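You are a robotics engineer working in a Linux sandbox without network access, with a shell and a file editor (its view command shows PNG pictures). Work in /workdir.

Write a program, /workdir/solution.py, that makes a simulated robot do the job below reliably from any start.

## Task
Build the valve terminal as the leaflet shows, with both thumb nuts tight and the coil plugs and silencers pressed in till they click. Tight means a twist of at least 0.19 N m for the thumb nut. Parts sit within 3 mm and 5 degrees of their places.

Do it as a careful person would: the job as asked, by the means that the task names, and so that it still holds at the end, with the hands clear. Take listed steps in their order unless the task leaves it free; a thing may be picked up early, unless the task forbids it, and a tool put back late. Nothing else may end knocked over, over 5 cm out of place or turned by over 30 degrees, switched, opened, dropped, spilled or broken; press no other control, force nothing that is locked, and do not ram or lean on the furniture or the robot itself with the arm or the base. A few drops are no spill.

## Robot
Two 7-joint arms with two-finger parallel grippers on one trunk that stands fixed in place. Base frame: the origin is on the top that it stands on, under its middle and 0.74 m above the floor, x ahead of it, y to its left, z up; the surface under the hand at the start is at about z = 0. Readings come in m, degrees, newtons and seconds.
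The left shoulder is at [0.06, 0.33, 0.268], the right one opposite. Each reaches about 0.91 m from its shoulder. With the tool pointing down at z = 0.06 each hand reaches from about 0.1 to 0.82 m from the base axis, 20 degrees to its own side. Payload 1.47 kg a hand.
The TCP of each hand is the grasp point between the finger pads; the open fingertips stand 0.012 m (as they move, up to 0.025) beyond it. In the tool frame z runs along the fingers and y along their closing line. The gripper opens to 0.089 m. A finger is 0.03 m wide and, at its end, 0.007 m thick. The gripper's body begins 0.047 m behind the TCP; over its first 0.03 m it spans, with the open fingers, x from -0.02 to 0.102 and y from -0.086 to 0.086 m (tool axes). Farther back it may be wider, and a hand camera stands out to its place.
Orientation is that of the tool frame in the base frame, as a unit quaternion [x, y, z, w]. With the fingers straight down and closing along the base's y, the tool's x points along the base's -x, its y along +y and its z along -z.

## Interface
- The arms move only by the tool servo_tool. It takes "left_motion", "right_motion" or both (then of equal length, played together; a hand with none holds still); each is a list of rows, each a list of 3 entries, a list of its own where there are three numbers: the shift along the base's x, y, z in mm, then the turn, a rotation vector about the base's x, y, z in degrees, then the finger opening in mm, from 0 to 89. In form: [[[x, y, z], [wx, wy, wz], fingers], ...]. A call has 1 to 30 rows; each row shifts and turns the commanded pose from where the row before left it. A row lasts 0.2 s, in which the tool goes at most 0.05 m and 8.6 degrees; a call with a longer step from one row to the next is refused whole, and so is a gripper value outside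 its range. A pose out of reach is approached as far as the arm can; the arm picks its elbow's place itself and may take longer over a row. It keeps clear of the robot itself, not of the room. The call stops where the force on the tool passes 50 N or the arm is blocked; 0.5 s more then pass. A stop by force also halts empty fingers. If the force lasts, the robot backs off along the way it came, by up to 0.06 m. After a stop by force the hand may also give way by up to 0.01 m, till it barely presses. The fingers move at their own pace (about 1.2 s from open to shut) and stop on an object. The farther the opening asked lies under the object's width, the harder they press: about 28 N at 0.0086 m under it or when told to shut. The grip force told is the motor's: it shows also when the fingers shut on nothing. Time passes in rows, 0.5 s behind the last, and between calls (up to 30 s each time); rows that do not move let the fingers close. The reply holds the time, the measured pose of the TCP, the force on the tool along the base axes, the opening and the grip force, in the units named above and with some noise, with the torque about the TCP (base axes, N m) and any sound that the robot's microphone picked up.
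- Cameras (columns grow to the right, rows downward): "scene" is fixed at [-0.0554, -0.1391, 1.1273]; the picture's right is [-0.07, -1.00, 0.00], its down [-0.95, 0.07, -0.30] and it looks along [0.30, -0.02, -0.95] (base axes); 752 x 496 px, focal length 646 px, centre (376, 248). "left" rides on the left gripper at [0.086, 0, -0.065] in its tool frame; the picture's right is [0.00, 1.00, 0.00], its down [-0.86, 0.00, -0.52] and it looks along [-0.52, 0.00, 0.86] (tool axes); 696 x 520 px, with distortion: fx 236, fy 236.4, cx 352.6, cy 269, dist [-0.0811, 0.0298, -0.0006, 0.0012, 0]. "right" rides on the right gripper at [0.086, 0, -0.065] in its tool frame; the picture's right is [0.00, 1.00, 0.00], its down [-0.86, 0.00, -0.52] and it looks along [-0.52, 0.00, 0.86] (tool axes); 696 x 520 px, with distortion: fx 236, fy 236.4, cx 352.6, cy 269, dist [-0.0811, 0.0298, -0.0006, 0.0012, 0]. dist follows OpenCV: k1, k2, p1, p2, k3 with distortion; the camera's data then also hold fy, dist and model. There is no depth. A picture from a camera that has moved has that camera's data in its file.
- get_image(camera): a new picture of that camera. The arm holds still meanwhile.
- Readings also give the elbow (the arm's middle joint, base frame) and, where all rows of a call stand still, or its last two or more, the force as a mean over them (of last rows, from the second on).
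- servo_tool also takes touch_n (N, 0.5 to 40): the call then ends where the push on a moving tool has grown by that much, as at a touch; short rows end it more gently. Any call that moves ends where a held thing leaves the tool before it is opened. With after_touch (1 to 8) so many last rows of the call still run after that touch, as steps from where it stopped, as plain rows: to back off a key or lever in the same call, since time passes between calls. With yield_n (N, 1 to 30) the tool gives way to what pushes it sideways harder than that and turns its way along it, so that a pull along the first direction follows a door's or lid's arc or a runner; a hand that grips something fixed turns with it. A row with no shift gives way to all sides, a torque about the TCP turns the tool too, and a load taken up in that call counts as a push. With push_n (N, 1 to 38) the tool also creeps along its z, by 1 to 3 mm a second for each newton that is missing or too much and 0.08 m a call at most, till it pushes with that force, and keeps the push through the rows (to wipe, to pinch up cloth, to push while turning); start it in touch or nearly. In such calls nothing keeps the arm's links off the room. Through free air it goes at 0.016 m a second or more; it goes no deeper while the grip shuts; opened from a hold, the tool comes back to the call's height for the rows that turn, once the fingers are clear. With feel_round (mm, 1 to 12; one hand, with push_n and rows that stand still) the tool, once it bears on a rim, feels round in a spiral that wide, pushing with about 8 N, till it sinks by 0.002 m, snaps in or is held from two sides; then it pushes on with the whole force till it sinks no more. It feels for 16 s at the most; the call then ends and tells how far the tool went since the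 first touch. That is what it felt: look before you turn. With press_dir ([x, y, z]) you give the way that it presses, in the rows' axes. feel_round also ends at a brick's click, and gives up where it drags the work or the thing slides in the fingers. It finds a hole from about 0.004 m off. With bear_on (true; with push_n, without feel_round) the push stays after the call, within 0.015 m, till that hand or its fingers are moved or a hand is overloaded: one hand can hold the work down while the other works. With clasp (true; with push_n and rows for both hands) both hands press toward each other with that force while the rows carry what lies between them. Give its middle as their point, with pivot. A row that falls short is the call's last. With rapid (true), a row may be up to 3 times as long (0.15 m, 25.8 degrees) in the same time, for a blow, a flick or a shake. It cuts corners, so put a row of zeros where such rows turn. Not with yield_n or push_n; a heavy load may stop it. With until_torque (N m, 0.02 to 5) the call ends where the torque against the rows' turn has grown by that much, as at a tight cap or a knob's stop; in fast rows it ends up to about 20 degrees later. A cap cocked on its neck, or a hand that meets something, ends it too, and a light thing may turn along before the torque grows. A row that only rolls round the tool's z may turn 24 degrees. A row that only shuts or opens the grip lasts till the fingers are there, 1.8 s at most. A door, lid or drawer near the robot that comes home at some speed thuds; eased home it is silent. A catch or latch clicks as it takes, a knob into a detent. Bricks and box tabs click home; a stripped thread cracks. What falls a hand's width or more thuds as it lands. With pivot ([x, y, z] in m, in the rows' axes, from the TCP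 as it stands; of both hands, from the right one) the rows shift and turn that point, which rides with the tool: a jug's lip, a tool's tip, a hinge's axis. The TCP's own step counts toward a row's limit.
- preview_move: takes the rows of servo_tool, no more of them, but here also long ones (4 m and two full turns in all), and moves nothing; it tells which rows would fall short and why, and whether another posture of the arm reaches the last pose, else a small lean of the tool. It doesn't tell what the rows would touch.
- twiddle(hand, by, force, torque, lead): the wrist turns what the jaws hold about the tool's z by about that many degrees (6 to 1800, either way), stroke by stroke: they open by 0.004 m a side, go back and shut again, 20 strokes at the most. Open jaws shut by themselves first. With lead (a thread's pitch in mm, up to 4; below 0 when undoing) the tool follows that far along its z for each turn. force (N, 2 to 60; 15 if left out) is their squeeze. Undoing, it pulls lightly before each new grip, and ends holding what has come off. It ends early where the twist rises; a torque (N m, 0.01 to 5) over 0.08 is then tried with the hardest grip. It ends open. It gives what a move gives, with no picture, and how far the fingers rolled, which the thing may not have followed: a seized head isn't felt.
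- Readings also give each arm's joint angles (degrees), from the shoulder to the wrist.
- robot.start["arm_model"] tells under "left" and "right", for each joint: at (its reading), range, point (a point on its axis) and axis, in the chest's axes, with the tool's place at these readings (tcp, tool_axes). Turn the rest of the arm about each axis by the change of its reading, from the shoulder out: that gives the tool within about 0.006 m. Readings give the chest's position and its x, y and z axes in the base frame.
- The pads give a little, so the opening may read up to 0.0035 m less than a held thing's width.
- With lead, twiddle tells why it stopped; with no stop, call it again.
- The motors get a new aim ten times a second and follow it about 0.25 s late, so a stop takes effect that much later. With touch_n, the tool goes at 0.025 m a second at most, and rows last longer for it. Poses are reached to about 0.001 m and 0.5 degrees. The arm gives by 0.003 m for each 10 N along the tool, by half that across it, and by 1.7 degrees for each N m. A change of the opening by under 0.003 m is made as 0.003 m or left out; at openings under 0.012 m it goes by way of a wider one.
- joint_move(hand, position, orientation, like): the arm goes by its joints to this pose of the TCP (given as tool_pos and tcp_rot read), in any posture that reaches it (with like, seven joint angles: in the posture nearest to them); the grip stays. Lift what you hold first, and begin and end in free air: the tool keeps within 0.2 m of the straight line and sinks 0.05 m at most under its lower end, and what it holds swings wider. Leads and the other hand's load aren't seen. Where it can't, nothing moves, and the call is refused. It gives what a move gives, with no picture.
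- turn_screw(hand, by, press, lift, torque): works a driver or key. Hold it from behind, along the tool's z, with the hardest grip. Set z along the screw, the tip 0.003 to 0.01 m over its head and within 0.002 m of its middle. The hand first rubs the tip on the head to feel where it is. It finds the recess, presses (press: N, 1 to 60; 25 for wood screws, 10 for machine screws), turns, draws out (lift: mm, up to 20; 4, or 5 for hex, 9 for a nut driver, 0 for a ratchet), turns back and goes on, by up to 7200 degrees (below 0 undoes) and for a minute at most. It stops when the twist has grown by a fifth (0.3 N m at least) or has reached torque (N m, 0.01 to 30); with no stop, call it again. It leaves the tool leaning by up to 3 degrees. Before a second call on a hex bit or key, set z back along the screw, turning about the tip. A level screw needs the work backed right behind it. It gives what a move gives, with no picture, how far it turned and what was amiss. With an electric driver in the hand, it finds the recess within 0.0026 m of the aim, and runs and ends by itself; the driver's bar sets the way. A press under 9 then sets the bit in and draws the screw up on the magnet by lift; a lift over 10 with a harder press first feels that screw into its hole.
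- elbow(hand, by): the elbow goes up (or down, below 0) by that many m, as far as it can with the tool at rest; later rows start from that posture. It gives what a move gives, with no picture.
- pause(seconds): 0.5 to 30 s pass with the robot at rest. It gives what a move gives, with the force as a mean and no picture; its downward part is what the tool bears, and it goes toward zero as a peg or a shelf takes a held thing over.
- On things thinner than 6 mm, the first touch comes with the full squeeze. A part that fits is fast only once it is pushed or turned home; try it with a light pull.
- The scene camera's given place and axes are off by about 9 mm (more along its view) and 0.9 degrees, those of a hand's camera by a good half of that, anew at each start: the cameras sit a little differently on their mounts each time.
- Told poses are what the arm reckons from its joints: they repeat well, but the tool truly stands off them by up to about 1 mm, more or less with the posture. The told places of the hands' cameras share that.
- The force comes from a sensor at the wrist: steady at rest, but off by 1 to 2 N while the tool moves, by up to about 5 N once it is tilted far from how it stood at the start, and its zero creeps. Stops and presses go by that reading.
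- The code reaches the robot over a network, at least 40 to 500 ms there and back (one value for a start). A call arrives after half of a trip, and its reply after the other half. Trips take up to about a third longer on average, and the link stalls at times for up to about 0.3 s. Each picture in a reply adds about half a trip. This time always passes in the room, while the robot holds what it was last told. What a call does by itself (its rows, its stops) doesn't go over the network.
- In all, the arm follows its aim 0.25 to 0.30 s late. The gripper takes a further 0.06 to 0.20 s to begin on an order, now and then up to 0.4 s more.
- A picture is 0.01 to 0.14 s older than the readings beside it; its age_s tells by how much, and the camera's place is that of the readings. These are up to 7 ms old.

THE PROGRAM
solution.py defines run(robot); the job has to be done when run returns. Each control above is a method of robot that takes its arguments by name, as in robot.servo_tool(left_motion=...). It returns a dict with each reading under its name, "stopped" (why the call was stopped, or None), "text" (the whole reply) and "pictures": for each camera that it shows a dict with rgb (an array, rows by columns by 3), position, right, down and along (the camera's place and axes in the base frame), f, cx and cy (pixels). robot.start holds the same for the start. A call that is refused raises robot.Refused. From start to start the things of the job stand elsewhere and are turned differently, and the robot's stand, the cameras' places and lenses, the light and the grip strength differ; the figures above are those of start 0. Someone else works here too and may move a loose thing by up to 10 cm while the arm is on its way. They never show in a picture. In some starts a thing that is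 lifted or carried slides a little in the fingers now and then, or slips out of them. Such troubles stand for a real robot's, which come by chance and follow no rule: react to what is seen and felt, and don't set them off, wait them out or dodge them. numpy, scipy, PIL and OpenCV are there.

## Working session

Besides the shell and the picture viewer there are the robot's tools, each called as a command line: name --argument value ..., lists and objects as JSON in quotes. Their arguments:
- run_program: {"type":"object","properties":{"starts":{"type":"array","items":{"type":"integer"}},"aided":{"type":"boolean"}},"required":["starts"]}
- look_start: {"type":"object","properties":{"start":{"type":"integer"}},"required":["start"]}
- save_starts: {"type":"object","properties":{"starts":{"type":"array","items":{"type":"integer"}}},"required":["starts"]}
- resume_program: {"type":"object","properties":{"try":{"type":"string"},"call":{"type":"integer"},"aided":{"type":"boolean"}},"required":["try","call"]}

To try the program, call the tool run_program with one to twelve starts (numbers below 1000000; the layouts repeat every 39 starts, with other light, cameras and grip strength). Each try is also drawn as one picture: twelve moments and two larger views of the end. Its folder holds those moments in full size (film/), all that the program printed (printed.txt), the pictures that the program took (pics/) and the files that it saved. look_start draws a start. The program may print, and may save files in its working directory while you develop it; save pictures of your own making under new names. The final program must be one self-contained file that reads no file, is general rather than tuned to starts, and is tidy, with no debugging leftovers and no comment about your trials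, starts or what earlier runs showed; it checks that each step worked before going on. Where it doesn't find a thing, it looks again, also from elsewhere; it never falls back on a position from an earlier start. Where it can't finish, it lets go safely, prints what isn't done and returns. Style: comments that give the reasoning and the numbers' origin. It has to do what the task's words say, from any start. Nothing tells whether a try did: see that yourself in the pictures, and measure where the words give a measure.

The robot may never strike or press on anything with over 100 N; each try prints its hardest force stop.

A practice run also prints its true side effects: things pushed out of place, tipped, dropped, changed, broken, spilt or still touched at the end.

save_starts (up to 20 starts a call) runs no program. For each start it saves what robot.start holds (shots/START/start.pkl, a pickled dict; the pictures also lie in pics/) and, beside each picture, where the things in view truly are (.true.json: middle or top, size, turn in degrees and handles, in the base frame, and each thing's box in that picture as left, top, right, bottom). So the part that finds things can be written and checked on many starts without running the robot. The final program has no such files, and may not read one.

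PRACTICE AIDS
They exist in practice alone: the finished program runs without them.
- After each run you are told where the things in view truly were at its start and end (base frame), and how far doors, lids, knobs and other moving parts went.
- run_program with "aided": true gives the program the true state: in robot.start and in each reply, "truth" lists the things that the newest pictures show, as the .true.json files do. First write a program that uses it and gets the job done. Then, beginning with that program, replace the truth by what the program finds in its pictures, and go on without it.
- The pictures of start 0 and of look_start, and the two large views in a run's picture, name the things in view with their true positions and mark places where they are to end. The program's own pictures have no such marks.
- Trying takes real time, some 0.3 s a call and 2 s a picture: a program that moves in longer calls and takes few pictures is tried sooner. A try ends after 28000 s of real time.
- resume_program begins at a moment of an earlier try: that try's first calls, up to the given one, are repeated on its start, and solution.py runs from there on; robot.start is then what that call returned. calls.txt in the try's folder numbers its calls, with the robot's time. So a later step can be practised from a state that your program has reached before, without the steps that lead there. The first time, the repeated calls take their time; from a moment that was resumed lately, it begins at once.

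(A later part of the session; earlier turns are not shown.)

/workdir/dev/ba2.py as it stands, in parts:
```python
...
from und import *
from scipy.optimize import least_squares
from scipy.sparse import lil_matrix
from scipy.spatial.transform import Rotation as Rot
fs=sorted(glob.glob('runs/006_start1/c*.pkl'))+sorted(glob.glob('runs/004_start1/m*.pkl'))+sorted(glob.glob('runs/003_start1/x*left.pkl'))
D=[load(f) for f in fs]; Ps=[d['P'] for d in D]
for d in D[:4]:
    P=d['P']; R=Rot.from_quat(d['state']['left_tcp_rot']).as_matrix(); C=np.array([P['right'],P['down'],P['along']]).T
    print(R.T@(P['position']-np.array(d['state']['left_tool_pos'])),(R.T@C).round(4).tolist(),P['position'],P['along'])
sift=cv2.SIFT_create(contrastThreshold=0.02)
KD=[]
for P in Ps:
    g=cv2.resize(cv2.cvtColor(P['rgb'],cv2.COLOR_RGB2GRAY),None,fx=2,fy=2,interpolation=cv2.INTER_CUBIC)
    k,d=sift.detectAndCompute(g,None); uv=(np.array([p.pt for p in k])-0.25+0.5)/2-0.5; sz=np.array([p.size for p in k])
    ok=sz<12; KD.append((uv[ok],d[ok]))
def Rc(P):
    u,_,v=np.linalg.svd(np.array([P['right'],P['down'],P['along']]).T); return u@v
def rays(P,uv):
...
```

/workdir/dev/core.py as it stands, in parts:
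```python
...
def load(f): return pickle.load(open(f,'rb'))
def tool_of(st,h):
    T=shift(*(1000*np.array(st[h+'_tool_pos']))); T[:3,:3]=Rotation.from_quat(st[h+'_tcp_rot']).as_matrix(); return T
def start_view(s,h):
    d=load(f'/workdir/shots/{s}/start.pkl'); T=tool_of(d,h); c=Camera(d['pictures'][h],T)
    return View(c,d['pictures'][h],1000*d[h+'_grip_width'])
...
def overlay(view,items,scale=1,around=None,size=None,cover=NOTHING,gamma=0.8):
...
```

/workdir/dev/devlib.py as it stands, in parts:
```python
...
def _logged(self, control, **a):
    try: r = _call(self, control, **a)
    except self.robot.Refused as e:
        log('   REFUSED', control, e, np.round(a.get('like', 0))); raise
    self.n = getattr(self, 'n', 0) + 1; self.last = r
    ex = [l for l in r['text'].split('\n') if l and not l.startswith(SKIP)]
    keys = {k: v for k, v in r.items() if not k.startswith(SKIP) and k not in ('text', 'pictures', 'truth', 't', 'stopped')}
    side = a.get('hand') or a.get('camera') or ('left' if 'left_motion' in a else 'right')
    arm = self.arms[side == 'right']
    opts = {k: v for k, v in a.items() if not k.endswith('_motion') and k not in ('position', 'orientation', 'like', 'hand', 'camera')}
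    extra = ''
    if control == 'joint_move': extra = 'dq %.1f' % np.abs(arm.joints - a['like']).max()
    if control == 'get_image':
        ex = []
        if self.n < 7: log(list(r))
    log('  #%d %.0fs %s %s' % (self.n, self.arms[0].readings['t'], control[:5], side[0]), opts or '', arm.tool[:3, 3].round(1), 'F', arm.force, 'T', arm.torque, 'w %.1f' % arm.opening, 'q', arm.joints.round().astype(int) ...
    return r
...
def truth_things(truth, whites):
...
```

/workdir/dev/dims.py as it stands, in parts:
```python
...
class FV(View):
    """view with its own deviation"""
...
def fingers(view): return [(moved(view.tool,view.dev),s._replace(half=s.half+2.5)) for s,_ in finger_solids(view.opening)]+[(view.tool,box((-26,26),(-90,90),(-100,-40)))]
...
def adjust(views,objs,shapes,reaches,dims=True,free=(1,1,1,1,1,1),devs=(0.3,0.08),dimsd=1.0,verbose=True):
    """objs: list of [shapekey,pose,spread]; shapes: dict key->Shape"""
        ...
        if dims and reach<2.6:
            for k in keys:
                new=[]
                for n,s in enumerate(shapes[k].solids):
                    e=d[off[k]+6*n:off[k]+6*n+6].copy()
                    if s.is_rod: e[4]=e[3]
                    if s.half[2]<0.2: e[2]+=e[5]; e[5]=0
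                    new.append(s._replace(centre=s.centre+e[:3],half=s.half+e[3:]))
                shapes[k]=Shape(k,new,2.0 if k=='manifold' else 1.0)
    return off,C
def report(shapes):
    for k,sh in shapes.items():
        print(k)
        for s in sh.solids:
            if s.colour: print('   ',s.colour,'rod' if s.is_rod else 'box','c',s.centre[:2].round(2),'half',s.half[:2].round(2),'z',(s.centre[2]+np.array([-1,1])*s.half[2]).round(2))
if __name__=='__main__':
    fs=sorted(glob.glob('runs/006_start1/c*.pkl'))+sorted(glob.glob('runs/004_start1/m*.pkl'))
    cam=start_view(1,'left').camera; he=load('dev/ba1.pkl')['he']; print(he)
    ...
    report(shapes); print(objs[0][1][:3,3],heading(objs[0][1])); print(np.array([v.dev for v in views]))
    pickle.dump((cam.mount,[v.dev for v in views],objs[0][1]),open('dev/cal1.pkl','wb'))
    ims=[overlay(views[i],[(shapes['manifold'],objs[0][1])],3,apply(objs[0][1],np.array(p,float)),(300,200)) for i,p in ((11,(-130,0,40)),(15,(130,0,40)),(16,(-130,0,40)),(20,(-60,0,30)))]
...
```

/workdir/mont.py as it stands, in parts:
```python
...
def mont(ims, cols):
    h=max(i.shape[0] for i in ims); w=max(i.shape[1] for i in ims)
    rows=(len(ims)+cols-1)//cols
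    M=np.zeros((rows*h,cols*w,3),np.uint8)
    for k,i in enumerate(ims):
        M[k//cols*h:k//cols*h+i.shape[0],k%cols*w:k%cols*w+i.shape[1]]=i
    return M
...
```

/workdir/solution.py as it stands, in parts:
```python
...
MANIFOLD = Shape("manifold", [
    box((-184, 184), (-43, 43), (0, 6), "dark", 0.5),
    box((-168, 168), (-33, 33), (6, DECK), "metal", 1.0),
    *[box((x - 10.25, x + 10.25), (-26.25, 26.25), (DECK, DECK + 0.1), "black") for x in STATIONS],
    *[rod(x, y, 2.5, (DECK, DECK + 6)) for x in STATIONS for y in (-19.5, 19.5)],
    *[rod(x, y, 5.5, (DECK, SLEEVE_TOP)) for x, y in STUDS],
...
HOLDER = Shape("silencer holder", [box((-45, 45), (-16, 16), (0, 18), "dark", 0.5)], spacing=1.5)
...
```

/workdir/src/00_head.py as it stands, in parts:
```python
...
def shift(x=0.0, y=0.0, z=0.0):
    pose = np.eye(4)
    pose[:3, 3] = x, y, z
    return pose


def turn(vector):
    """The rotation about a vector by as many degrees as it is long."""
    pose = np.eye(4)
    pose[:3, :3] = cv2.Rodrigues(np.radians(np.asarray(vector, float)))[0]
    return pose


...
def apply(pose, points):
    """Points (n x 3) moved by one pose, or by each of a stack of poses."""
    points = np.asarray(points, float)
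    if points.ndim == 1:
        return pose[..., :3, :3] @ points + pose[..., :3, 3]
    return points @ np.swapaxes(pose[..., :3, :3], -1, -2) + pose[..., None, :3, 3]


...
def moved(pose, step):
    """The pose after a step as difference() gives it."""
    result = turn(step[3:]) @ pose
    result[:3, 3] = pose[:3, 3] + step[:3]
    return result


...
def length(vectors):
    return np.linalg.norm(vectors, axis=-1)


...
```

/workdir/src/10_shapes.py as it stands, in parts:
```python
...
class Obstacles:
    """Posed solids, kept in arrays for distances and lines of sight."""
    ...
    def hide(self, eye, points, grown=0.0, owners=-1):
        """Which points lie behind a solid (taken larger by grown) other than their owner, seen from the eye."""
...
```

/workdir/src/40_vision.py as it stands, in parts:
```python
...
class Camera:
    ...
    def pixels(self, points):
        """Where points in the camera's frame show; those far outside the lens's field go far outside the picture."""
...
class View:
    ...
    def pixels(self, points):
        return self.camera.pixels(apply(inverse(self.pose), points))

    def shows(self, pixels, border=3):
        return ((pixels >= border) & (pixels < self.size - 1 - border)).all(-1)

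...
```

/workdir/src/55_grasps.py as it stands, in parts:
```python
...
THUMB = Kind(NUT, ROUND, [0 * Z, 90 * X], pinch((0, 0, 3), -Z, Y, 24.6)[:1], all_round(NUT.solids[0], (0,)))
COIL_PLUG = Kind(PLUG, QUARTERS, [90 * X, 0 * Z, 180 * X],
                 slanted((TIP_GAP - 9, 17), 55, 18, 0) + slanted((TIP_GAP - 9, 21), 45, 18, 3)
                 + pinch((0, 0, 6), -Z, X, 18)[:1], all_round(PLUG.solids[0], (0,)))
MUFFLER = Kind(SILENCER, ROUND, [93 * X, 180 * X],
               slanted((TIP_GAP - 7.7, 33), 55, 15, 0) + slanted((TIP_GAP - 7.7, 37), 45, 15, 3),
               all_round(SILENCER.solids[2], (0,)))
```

View /workdir/v/out.png

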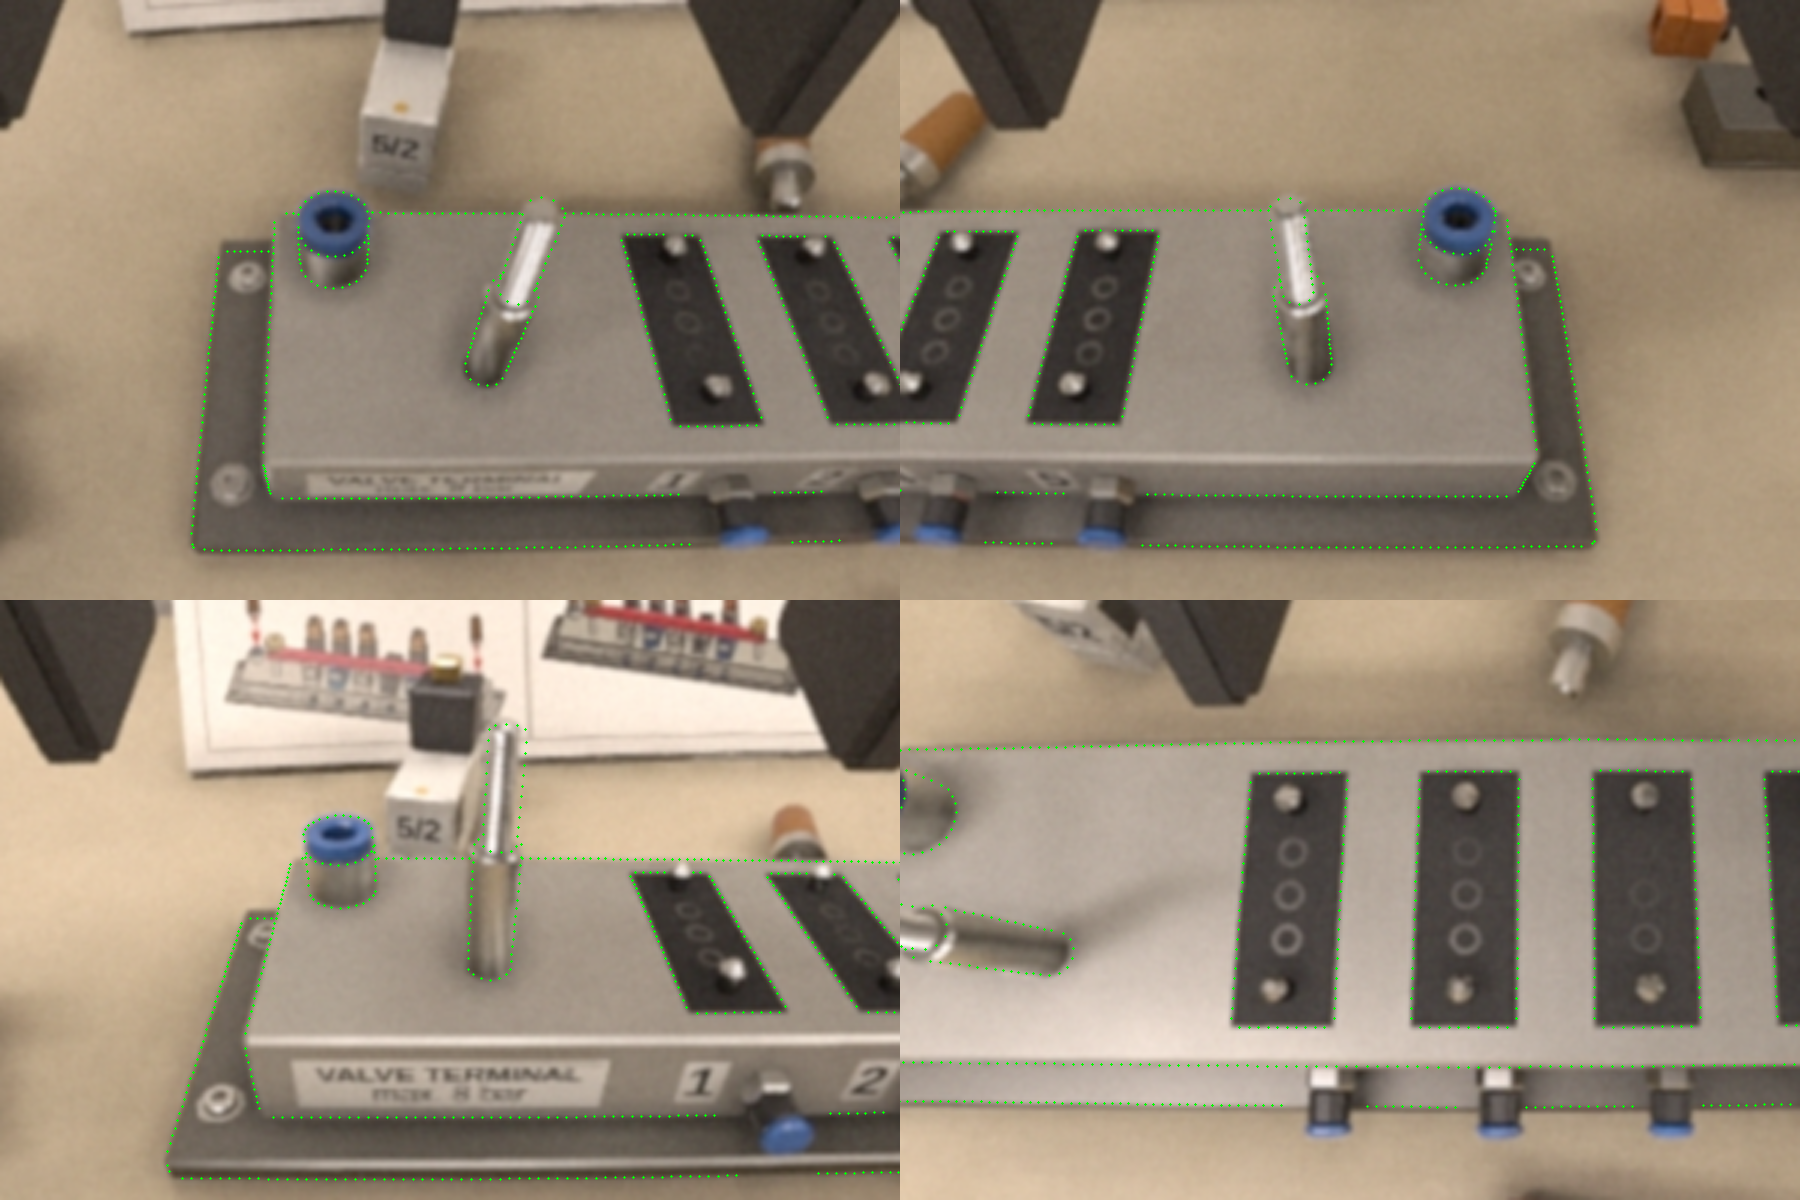

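```bash
cd /workdir; cat > dev/dims2.py <<'EOF'
from dims import *
fs=sorted(glob.glob('runs/006_start1/c*.pkl'))[:6]+sorted(glob.glob('runs/004_start1/*.pkl'))
cam=start_view(1,'left').camera; cam.mount,_,M=load('dev/cal1.pkl')
views=[FV(cam,load(f)['P'],89) for f in fs]
truth={}
for f in glob.glob('shots/1/pics/*.true.json'):
    for t in json.load(open(f))['things']: truth[tuple(t['centre'])]=t
things,fx=truth_things(list(truth.values()),[(395,200),(256,416)])
shapes={'manifold':MANIFOLD}; objs=[['manifold',M,(5,5,.01,.001,.001,2)]]
for t in things:
    shapes[t.kind.name]=t.kind.shape; objs.append([t.kind.name,t.pose,(1,1,.5,1,1,1) if t.kind is MUFFLER else (1,1,.001,.001,.001,1)])
shapes['holder']=HOLDER; objs.append(['holder',shift(395,-220,0)@turn(-90*Z),(1,1,.001,.001,.001,1)])
adjust(views,objs,shapes,(3,3,2.5,2.5,2,2,1.5,1.5,1.5),dims=len(sys.argv)>1)
report(shapes)
for o in objs: print(o[0],apply(o[1],shapes[o[0]].middle),Rotation.from_matrix(o[1][:3,:3]).as_euler('ZXY',degrees=True))
ims=[]
for k,pose,_ in objs[1:]:
    mid=apply(pose,shapes[k].middle)
    c=[v for v in views if v.shows(v.pixels(mid[None]),60)[0] and not Obstacles(fingers(v)).hide(v.eye,mid[None])[0]]
    c.sort(key=lambda v:length(v.eye-mid))
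    for v in c[:2]:
        if length(v.eye-mid)<210: ims.append(overlay(v,[(shapes[k],pose)],3,mid,(110,110)))
cv2.imwrite('v/out.png',mont(ims,5))
EOF
python dev/dims2.py 1 2>&1 | tail -75
```

```text
<sys>:0: UserWarning: Gimbal lock detected. Setting third angle to zero since it is not possible to uniquely determine all angles.
0 med 0.87 mount [-6.66  6.74 16.59  0.36 -0.16 -0.22]
1 med 0.548 mount [-6.59  6.75 16.5   0.35 -0.14 -0.2 ]
2 med 0.374 mount [-6.72  6.75 16.52  0.35 -0.11 -0.19]
3 med 0.255 mount [-6.7   6.78 16.47  0.34 -0.09 -0.18]
4 med 0.202 mount [-6.7   6.79 16.45  0.33 -0.09 -0.18]
5 med 0.19 mount [-6.69  6.79 16.43  0.33 -0.09 -0.17]
6 med 0.184 mount [-6.7   6.78 16.41  0.33 -0.09 -0.18]
7 med 0.182 mount [-6.7   6.76 16.39  0.33 -0.08 -0.18]
8 med 0.179 mount [-6.69  6.76 16.38  0.32 -0.08 -0.18]
manifold
    dark box c [-0.1   0.58] half [188.09  44.18] z [1.66 5.51]
    metal box c [ 0.01 -0.28] half [169.77  33.77] z [ 6.81 30.2 ]
    black box c [-71.98  -0.09] half [10.31 26.31] z [30.16 30.26]
    black box c [-35.99  -0.1 ] half [10.34 26.3 ] z [30.15 30.25]
    black box c [ 0.01 -0.08] half [10.36 26.32] z [30.12 30.22]
    black box c [36.02 -0.07] half [10.3  26.32] z [30.2 30.3]
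    black box c [71.99 -0.07] half [10.32 26.29] z [30.21 30.31]
    blue rod c [-154.92   17.8 ] half [7.97 7.97] z [41.81 46.36]
    blue rod c [154.95  17.92] half [8. 8.] z [41.79 46.48]
white valve
    white box c [-0.2  -0.17] half [10.94 26.84] z [ 0.5  30.13]
    black box c [-0.22 15.85] half [10.79 10.54] z [30.39 51.95]
    brass box c [-0.2  15.72] half [4.24 4.46] z [51.02 59.16]
blue valve
    blue box c [-0.1  -0.18] half [10.86 26.74] z [ 0.3  29.98]
    black box c [-0.06 15.93] half [10.67 10.8 ] z [30.42 52.12]
    brass box c [-0.09 15.95] half [4.26 4.43] z [51.07 59.33]
blanking block
    black box c [-0.62 -0.1 ] half [10.77 26.75] z [ 0.62 30.21]
clamp bar
    red box c [ 0.03 -0.04] half [132.77   6.86] z [-0.11 10.35]
    hole rod c [-121.87    0.04] half [3.68 3.68] z [10.06 10.16]
    hole rod c [121.99   0.1 ] half [3.55 3.55] z [10.04 10.14]
thumb nut
    brass rod c [ 0.02 -0.2 ] half [12.45 12.45] z [ 0.4  17.48]
silencer
    steel rod c [ 0.29 -0.46] half [3.99 3.99] z [-0.7  12.25]
    steel rod c [-0.08 -0.2 ] half [8.37 8.37] z [12.   18.59]
    brown rod c [-0.29  0.08] half [7.55 7.55] z [18.54 49.16]
coil plug
    orange box c [0.16 0.34] half [8.78 8.84] z [ 0.04 21.92]
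    black rod c [0.28 0.36] half [5.28 5.28] z [22.06 27.05]
holder
    dark box c [-0.24 -0.05] half [44.94 15.93] z [ 0.17 18.03]
manifold [295.94  70.37  41.32] [-89.84  -0.    -0.  ]
white valve [394.72 200.98  29.83] [-102.65    0.      0.  ]
blue valve [177.17 278.48  29.81] [70.09  0.    0.  ]
white valve [255.2  415.66  29.83] [37.12 -0.   -0.  ]
blue valve [271.62 329.36  29.81] [-61.61  -0.     0.  ]
blanking block [306.05 512.37  15.42] [49.2 -0.   0. ]
clamp bar [207.07 -30.66   5.12] [80.86 -0.   -0.  ]
thumb nut [ 238.39 -292.06    8.94] [81.72 -0.   -0.  ]
thumb nut [111.33 129.31   8.94] [84.6  0.   0. ]
silencer [376.33  76.36   8.13] [ -41.34   86.61 -172.88]
silencer [ 373.61 -308.22    8.34] [130.92  85.11 179.05]
coil plug [ 444.93 -183.76    9.34] [-5.77 90.    0.  ]
coil plug [ 497.32 -205.9     9.34] [152.74  90.     4.09]
coil plug [ 290.   -236.      9.34] [ -58.89   90.   -163.38]
coil plug [ 131.88 -167.57    9.34] [16.1 90.   0. ]
holder [ 395.93 -219.58    9.1 ] [-89.68   0.     0.  ]
```

View /workdir/v/out.png

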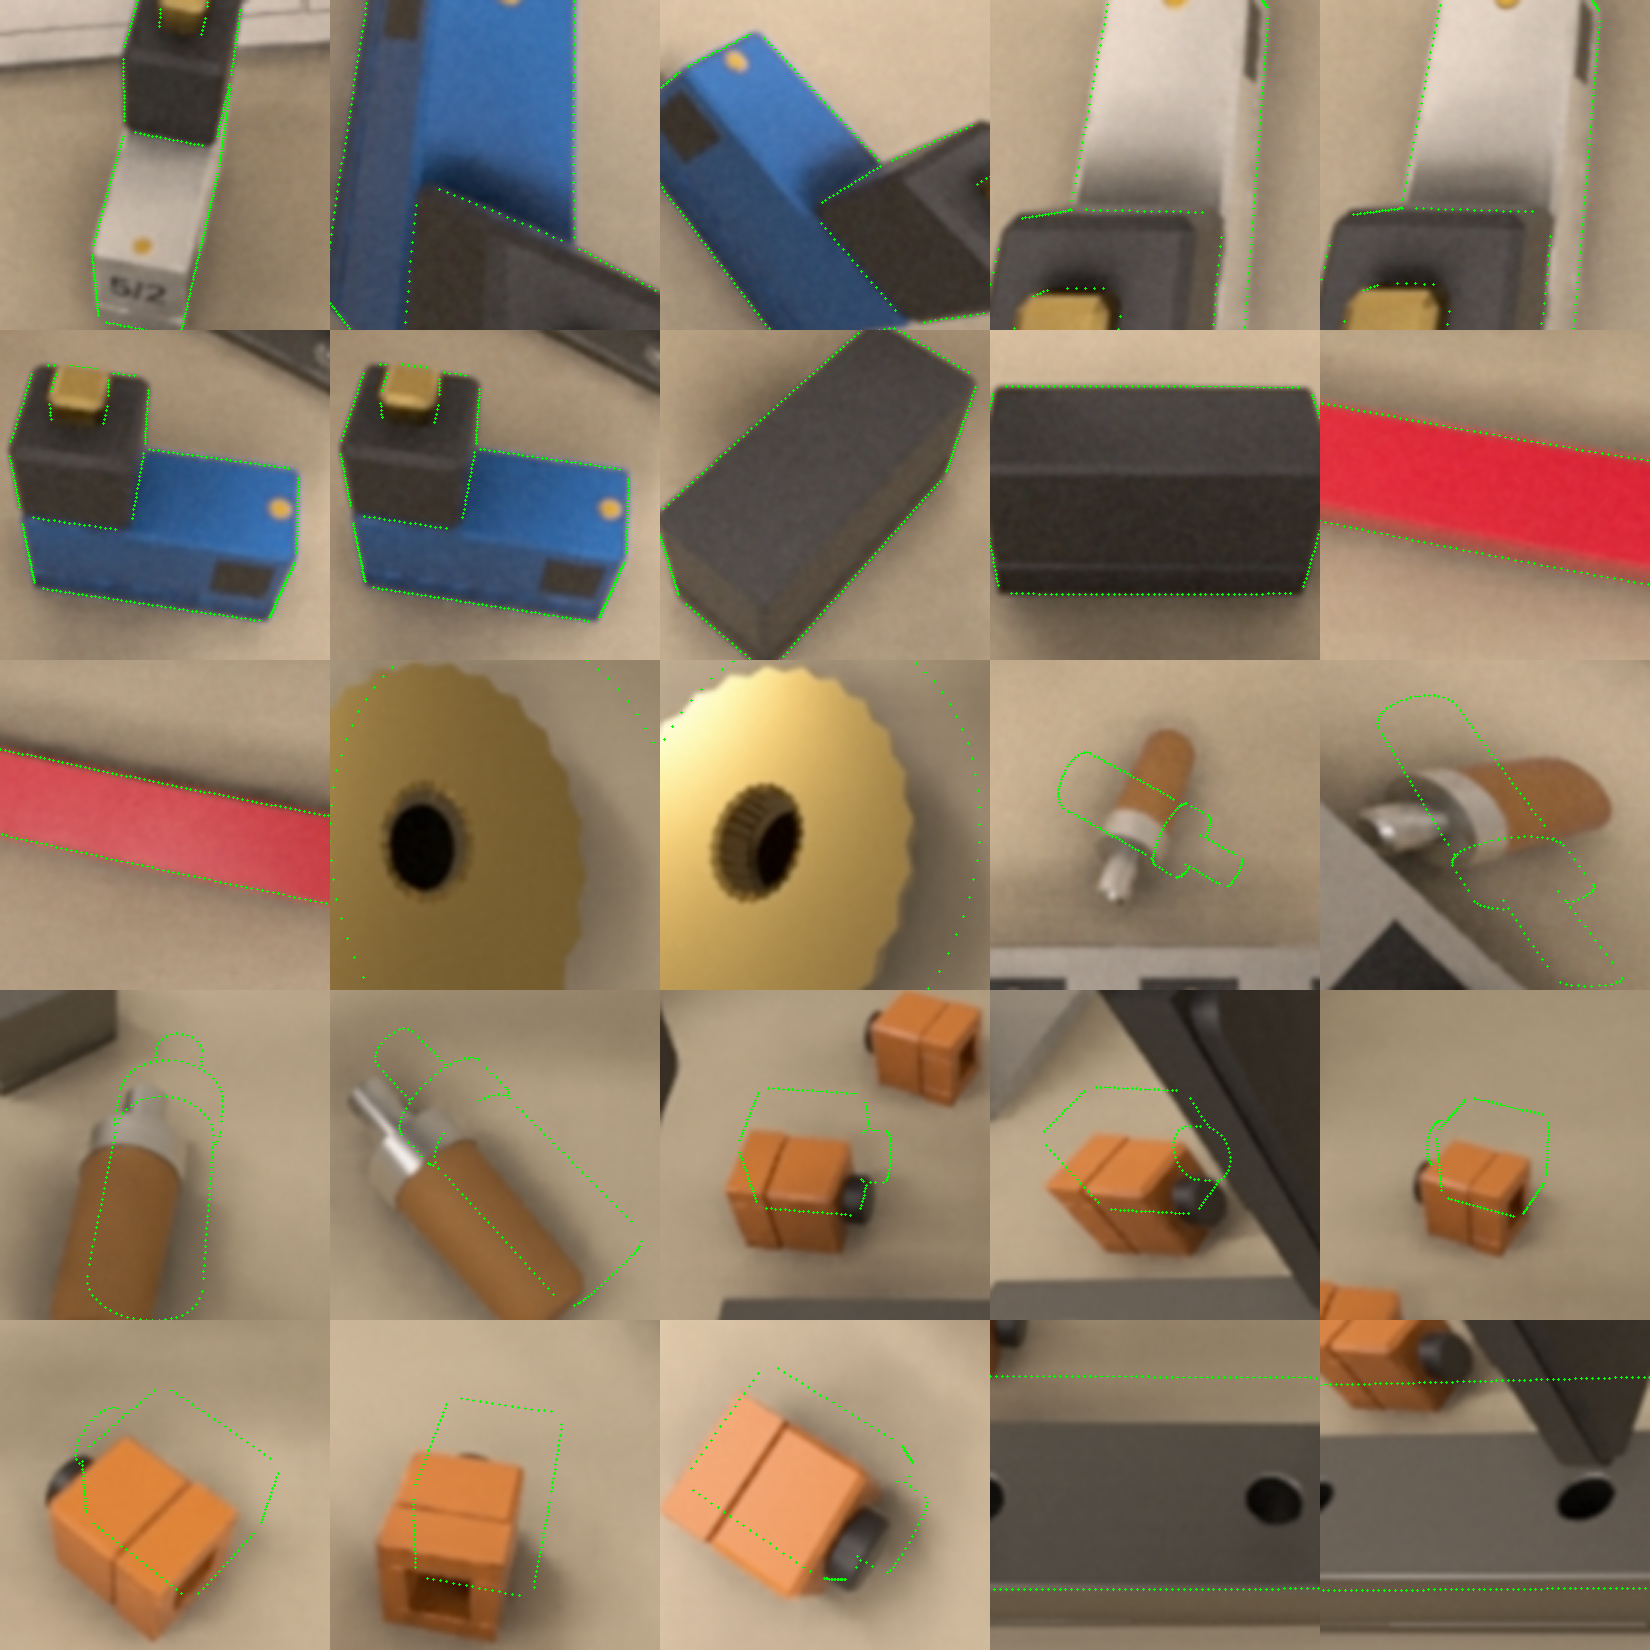

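```bash
cd /workdir; cat > dev/dims3.py <<'EOF'
from dims import *
fs=sorted(glob.glob('runs/004_start1/*.pkl'))
def side(f):
    d=load(f); return min(('left','right'),key=lambda h:length(np.array(d['P']['position'])-d['state'][h+'_tool_pos']))
fs=[f for f in fs if side(f)=='right']; print(fs)
cam=start_view(1,'right').camera; _,_,M=load('dev/cal1.pkl')
views=[FV(cam,load(f)['P'],89) for f in fs]
truth={}
for f in glob.glob('shots/1/pics/*.true.json'):
    for t in json.load(open(f))['things']: truth[tuple(t['centre'])]=t
for t in truth.values():
    if t['centre'][0]==0.377: t['yaw']=-18
things,fx=truth_things(list(truth.values()),[(395,200),(256,416)])
shapes={'manifold':MANIFOLD}; objs=[['manifold',M,(.1,.1,.01,.001,.001,.01)]]
for t in things:
    if t.kind in (MUFFLER,COIL_PLUG,THUMB):
        shapes[t.kind.name]=t.kind.shape; objs.append([t.kind.name,t.pose,(1,1,.5,1,1,3) if t.kind is MUFFLER else (1,1,.001,.001,.001,1)])
shapes['holder']=HOLDER; objs.append(['holder',shift(395,-220,0)@turn(-90*Z),(1,1,.001,.001,.001,1)])
cam.mount=moved(cam.mount,np.array([0,0,-8.,0,0,0]))
adjust(views,objs,shapes,(12,10,8,8,6,6,5,4,4,3,3,3,3,2.5,2.5,2,2,1.5,1.5,1.5),dims=len(sys.argv)>1)
pickle.dump(cam.mount,open('dev/cal1r.pkl','wb'))
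del shapes['manifold']; report(shapes)
for o in objs[1:]: print(o[0],apply(o[1],shapes[o[0]].middle),o[1][:3,2])
ims=[]
for k,pose,_ in objs[1:]:
    mid=apply(pose,shapes[k].middle)
    c=[v for v in views if v.shows(v.pixels(mid[None]),60)[0] and not Obstacles(fingers(v)).hide(v.eye,mid[None])[0]]
    c.sort(key=lambda v:length(v.eye-mid))
    for v in c[:2]:
        if length(v.eye-mid)<210: ims.append(overlay(v,[(shapes[k],pose)],3,mid,(110,110)))
cv2.imwrite('v/out.png',mont(ims,5))
EOF
python dev/dims3.py 1 2>&1 | tail -45
```

```text
['runs/004_start1/bar0.pkl', 'runs/004_start1/h0.pkl', 'runs/004_start1/n0.pkl', 'runs/004_start1/p0.pkl', 'runs/004_start1/p1.pkl', 'runs/004_start1/p2.pkl', 'runs/004_start1/p3.pkl', 'runs/004_start1/s0.pkl', 'runs/004_start1/s1.pkl', 'runs/004_start1/s2.pkl']
0 med 3.688 mount [-0.1  -0.07 -7.36 -0.1   0.03  0.07]
1 med 2.841 mount [-0.31 -0.37 -6.93 -0.18  0.05  0.1 ]
2 med 2.164 mount [-0.38 -0.52 -6.72 -0.25  0.05  0.14]
3 med 2.033 mount [-0.44 -0.61 -6.62 -0.31  0.07  0.19]
4 med 1.572 mount [-0.39 -0.68 -6.73 -0.34  0.07  0.24]
5 med 1.542 mount [-0.41 -0.73 -6.73 -0.38  0.07  0.28]
6 med 1.233 mount [-0.38 -0.76 -6.76 -0.4   0.05  0.32]
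7 med 0.952 mount [-0.35 -0.76 -6.77 -0.41  0.03  0.34]
8 med 0.953 mount [-0.34 -0.76 -6.75 -0.41  0.01  0.36]
9 med 0.725 mount [-0.33 -0.74 -6.74 -0.42 -0.    0.38]
10 med 0.746 mount [-0.31 -0.72 -6.7  -0.42 -0.02  0.4 ]
11 med 0.741 mount [-0.28 -0.69 -6.66 -0.43 -0.04  0.42]
12 med 0.73 mount [-0.24 -0.66 -6.63 -0.42 -0.06  0.44]
13 med 0.685 mount [-0.37 -0.5  -6.87 -0.38 -0.05  0.49]
14 med 0.668 mount [-0.43 -0.39 -6.94 -0.36 -0.07  0.53]
15 med 0.488 mount [-0.51 -0.3  -6.96 -0.35 -0.08  0.57]
16 med 0.511 mount [-0.56 -0.24 -6.98 -0.34 -0.09  0.59]
17 med 0.482 mount [-0.62 -0.14 -7.01 -0.31 -0.1   0.62]
18 med 0.452 mount [-0.65 -0.05 -7.08 -0.28 -0.11  0.64]
19 med 0.444 mount [-0.7   0.03 -7.1  -0.26 -0.12  0.66]
thumb nut
    brass rod c [-0.63 -0.73] half [12.16 12.16] z [ 0.49 17.07]
silencer
    steel rod c [0.4  0.66] half [3.54 3.54] z [-0.18 12.12]
    steel rod c [0.19 0.46] half [8.07 8.07] z [12.02 17.99]
    brown rod c [-0.53  1.07] half [7.82 7.82] z [18.95 49.98]
coil plug
    orange box c [0.05 1.05] half [8.75 9.17] z [-0.17 22.06]
    black rod c [-0.2   0.65] half [4.95 4.95] z [22.56 26.87]
holder
    dark box c [ 0.24 -0.22] half [44.38 16.29] z [ 2.46 19.54]
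thumb nut [ 238.6  -290.69    8.78] [-0. -0.  1.]
thumb nut [115.47 123.03   8.78] [-0.  0.  1.]
silencer [384.71  79.88  12.6 ] [ 0.78 -0.62 -0.05]
silencer [ 373.96 -309.34    9.65] [-0.77 -0.62 -0.12]
coil plug [ 445.72 -184.96   10.05] [-0.01 -1.    0.  ]
coil plug [ 499.58 -208.2    10.05] [ 0.57  0.82 -0.  ]
coil plug [ 289.58 -236.58   10.05] [0.68 0.73 0.  ]
coil plug [ 131.88 -165.41   10.05] [ 0.26 -0.97 -0.  ]
holder [ 395.31 -220.27   11.  ] [0. 0. 1.]
```

View /workdir/v/out.png

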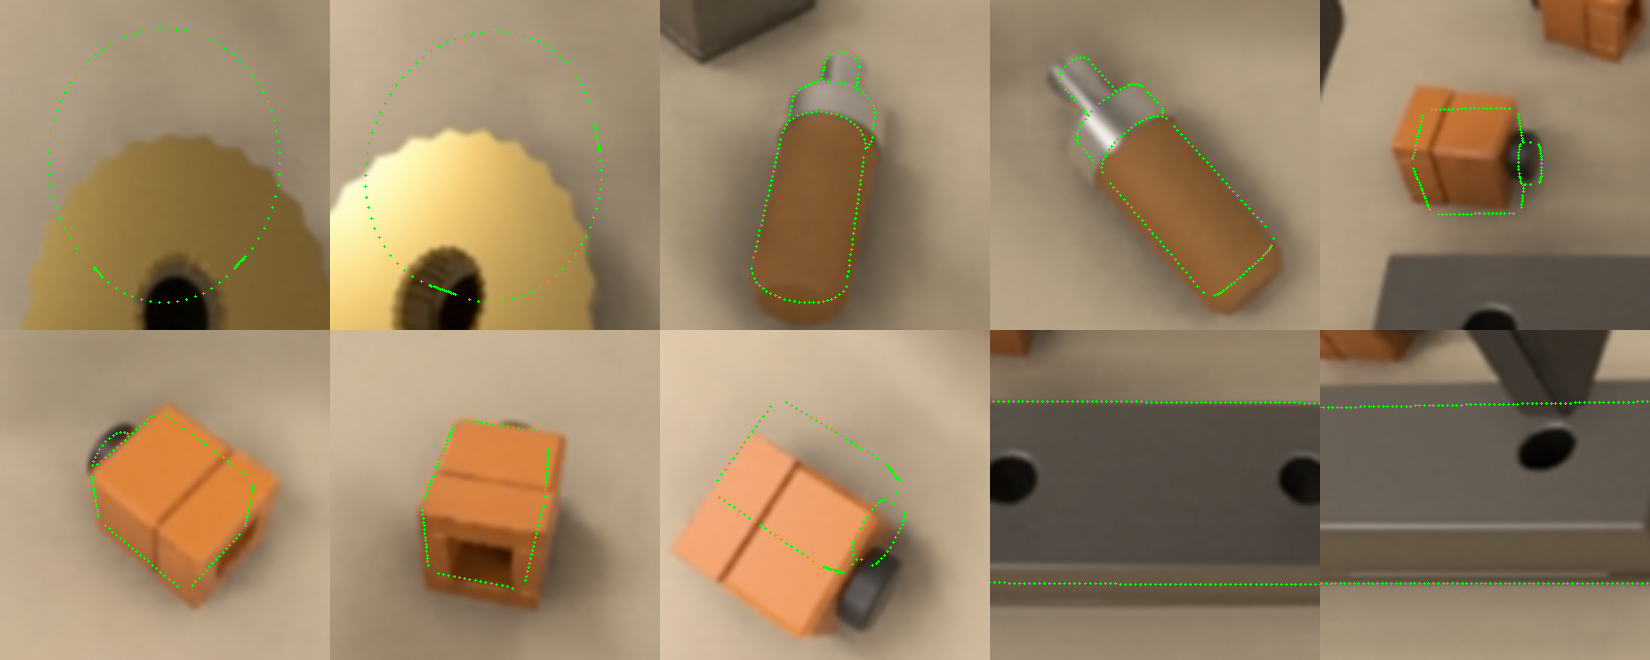

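```bash
cd /workdir; python - <<'EOF'
s=open('dev/dims3.py').read()
s=s.replace("cam.mount=moved(cam.mount,np.array([0,0,-8.,0,0,0]))\n","""
from scipy.optimize import least_squares
# rough mount from colour blobs of plugs and nut against their true centres
obs=[]
for v in views:
    hsv=cv2.cvtColor(v.rgb/255,cv2.COLOR_RGB2HSV); m=((hsv[...,1]>0.62)&(hsv[...,0]>12)&(hsv[...,0]<32)&(hsv[...,2]>0.45)).astype(np.uint8)
    n,lab,st,ce=cv2.connectedComponentsWithStats(cv2.morphologyEx(m,cv2.MORPH_CLOSE,np.ones((5,5))))
    for t in things:
        if t.kind is COIL_PLUG:
            c=apply(t.pose,np.array([0,0,11.])); u=v.pixels(c[None])[0]
            k=[i for i in range(1,n) if st[i,4]>150 and length(ce[i]-u)<30]
            if len(k)==1 and v.shows(u[None],30)[0]: obs.append((v,c,ce[k[0]]))
def r(x):
    cam.mount=moved(cam.told_mount,x); return np.r_[np.concatenate([v.pixels(c[None])[0]-u for v,c,u in obs]),x[3:]*3]
x=least_squares(r,np.zeros(6),loss='soft_l1').x; print(len(obs),x,np.abs(r(x)).mean())
""").replace("(12,10,8,8,6,6,5,4,4,3,3,3,3,","(8,6,6,5,4,4,3,3,3,3,")
open('dev/dims3.py','w').write(s)
EOF
python dev/dims3.py 1 2>&1 | tail -42
```

```text
['runs/004_start1/bar0.pkl', 'runs/004_start1/h0.pkl', 'runs/004_start1/n0.pkl', 'runs/004_start1/p0.pkl', 'runs/004_start1/p1.pkl', 'runs/004_start1/p2.pkl', 'runs/004_start1/p3.pkl', 'runs/004_start1/s0.pkl', 'runs/004_start1/s1.pkl', 'runs/004_start1/s2.pkl']
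21 [-10.59   3.16  11.99   0.79   0.07   0.46] 1.9144472900210117
0 med 2.641 mount [-10.41   3.13  11.27   0.9   -0.01   0.43]
1 med 1.874 mount [-10.37   2.91  10.8    0.99  -0.07   0.34]
2 med 1.602 mount [-10.18   2.77  10.21   1.08  -0.16   0.27]
3 med 1.227 mount [-10.07   2.58   9.75   1.12  -0.21   0.21]
4 med 0.922 mount [-9.98  2.55  9.49  1.17 -0.28  0.17]
5 med 0.812 mount [-9.86  2.5   9.28  1.19 -0.35  0.12]
6 med 0.531 mount [-9.8   2.5   9.22  1.18 -0.39  0.1 ]
7 med 0.489 mount [-9.71  2.47  9.13  1.17 -0.42  0.08]
8 med 0.463 mount [-9.62  2.43  9.03  1.14 -0.44  0.06]
9 med 0.446 mount [-9.54  2.37  8.93  1.12 -0.46  0.03]
10 med 0.432 mount [-9.9   2.33  9.72  0.91 -0.45  0.02]
11 med 0.325 mount [-9.91  2.19  9.99  0.79 -0.43 -0.01]
12 med 0.26 mount [-9.87  2.11 10.08  0.71 -0.42 -0.04]
13 med 0.224 mount [-9.83  2.05 10.15  0.65 -0.4  -0.07]
14 med 0.212 mount [-9.79  2.04 10.19  0.62 -0.38 -0.08]
15 med 0.198 mount [-9.75  2.03 10.25  0.59 -0.37 -0.09]
16 med 0.195 mount [-9.71  2.02 10.31  0.57 -0.37 -0.1 ]
thumb nut
    brass rod c [2.92 0.73] half [12.15 12.15] z [-0.97 16.5 ]
silencer
    steel rod c [-0.03 -0.07] half [4. 4.] z [-0.09 11.96]
    steel rod c [0.19 0.13] half [8.42 8.42] z [11.72 17.9 ]
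    brown rod c [-0.28 -1.25] half [7.24 7.24] z [16.64 49.88]
coil plug
    orange box c [ 0.33 -1.62] half [8.87 8.78] z [-0.12 21.68]
    black rod c [ 0.36 -1.46] half [5.17 5.17] z [22.05 26.94]
holder
    dark box c [-0.52 -0.29] half [44.71 15.92] z [-1.64 16.25]
thumb nut [ 238.66 -291.52    7.77] [0. 0. 1.]
thumb nut [110.62 137.6    7.77] [0. 0. 1.]
silencer [373.49  80.53  11.23] [ 0.96 -0.26 -0.08]
silencer [ 374.1  -307.78    9.76] [-0.76 -0.63 -0.15]
coil plug [ 444.39 -185.09    7.38] [-0.13 -0.99 -0.  ]
coil plug [ 496.63 -207.11    7.38] [ 0.42  0.91 -0.  ]
coil plug [ 289.92 -236.15    7.38] [ 0.67  0.74 -0.  ]
coil plug [ 131.88 -167.21    7.38] [ 0.3  -0.95 -0.  ]
holder [ 395.45 -219.9     7.3 ] [-0.  0.  1.]
```

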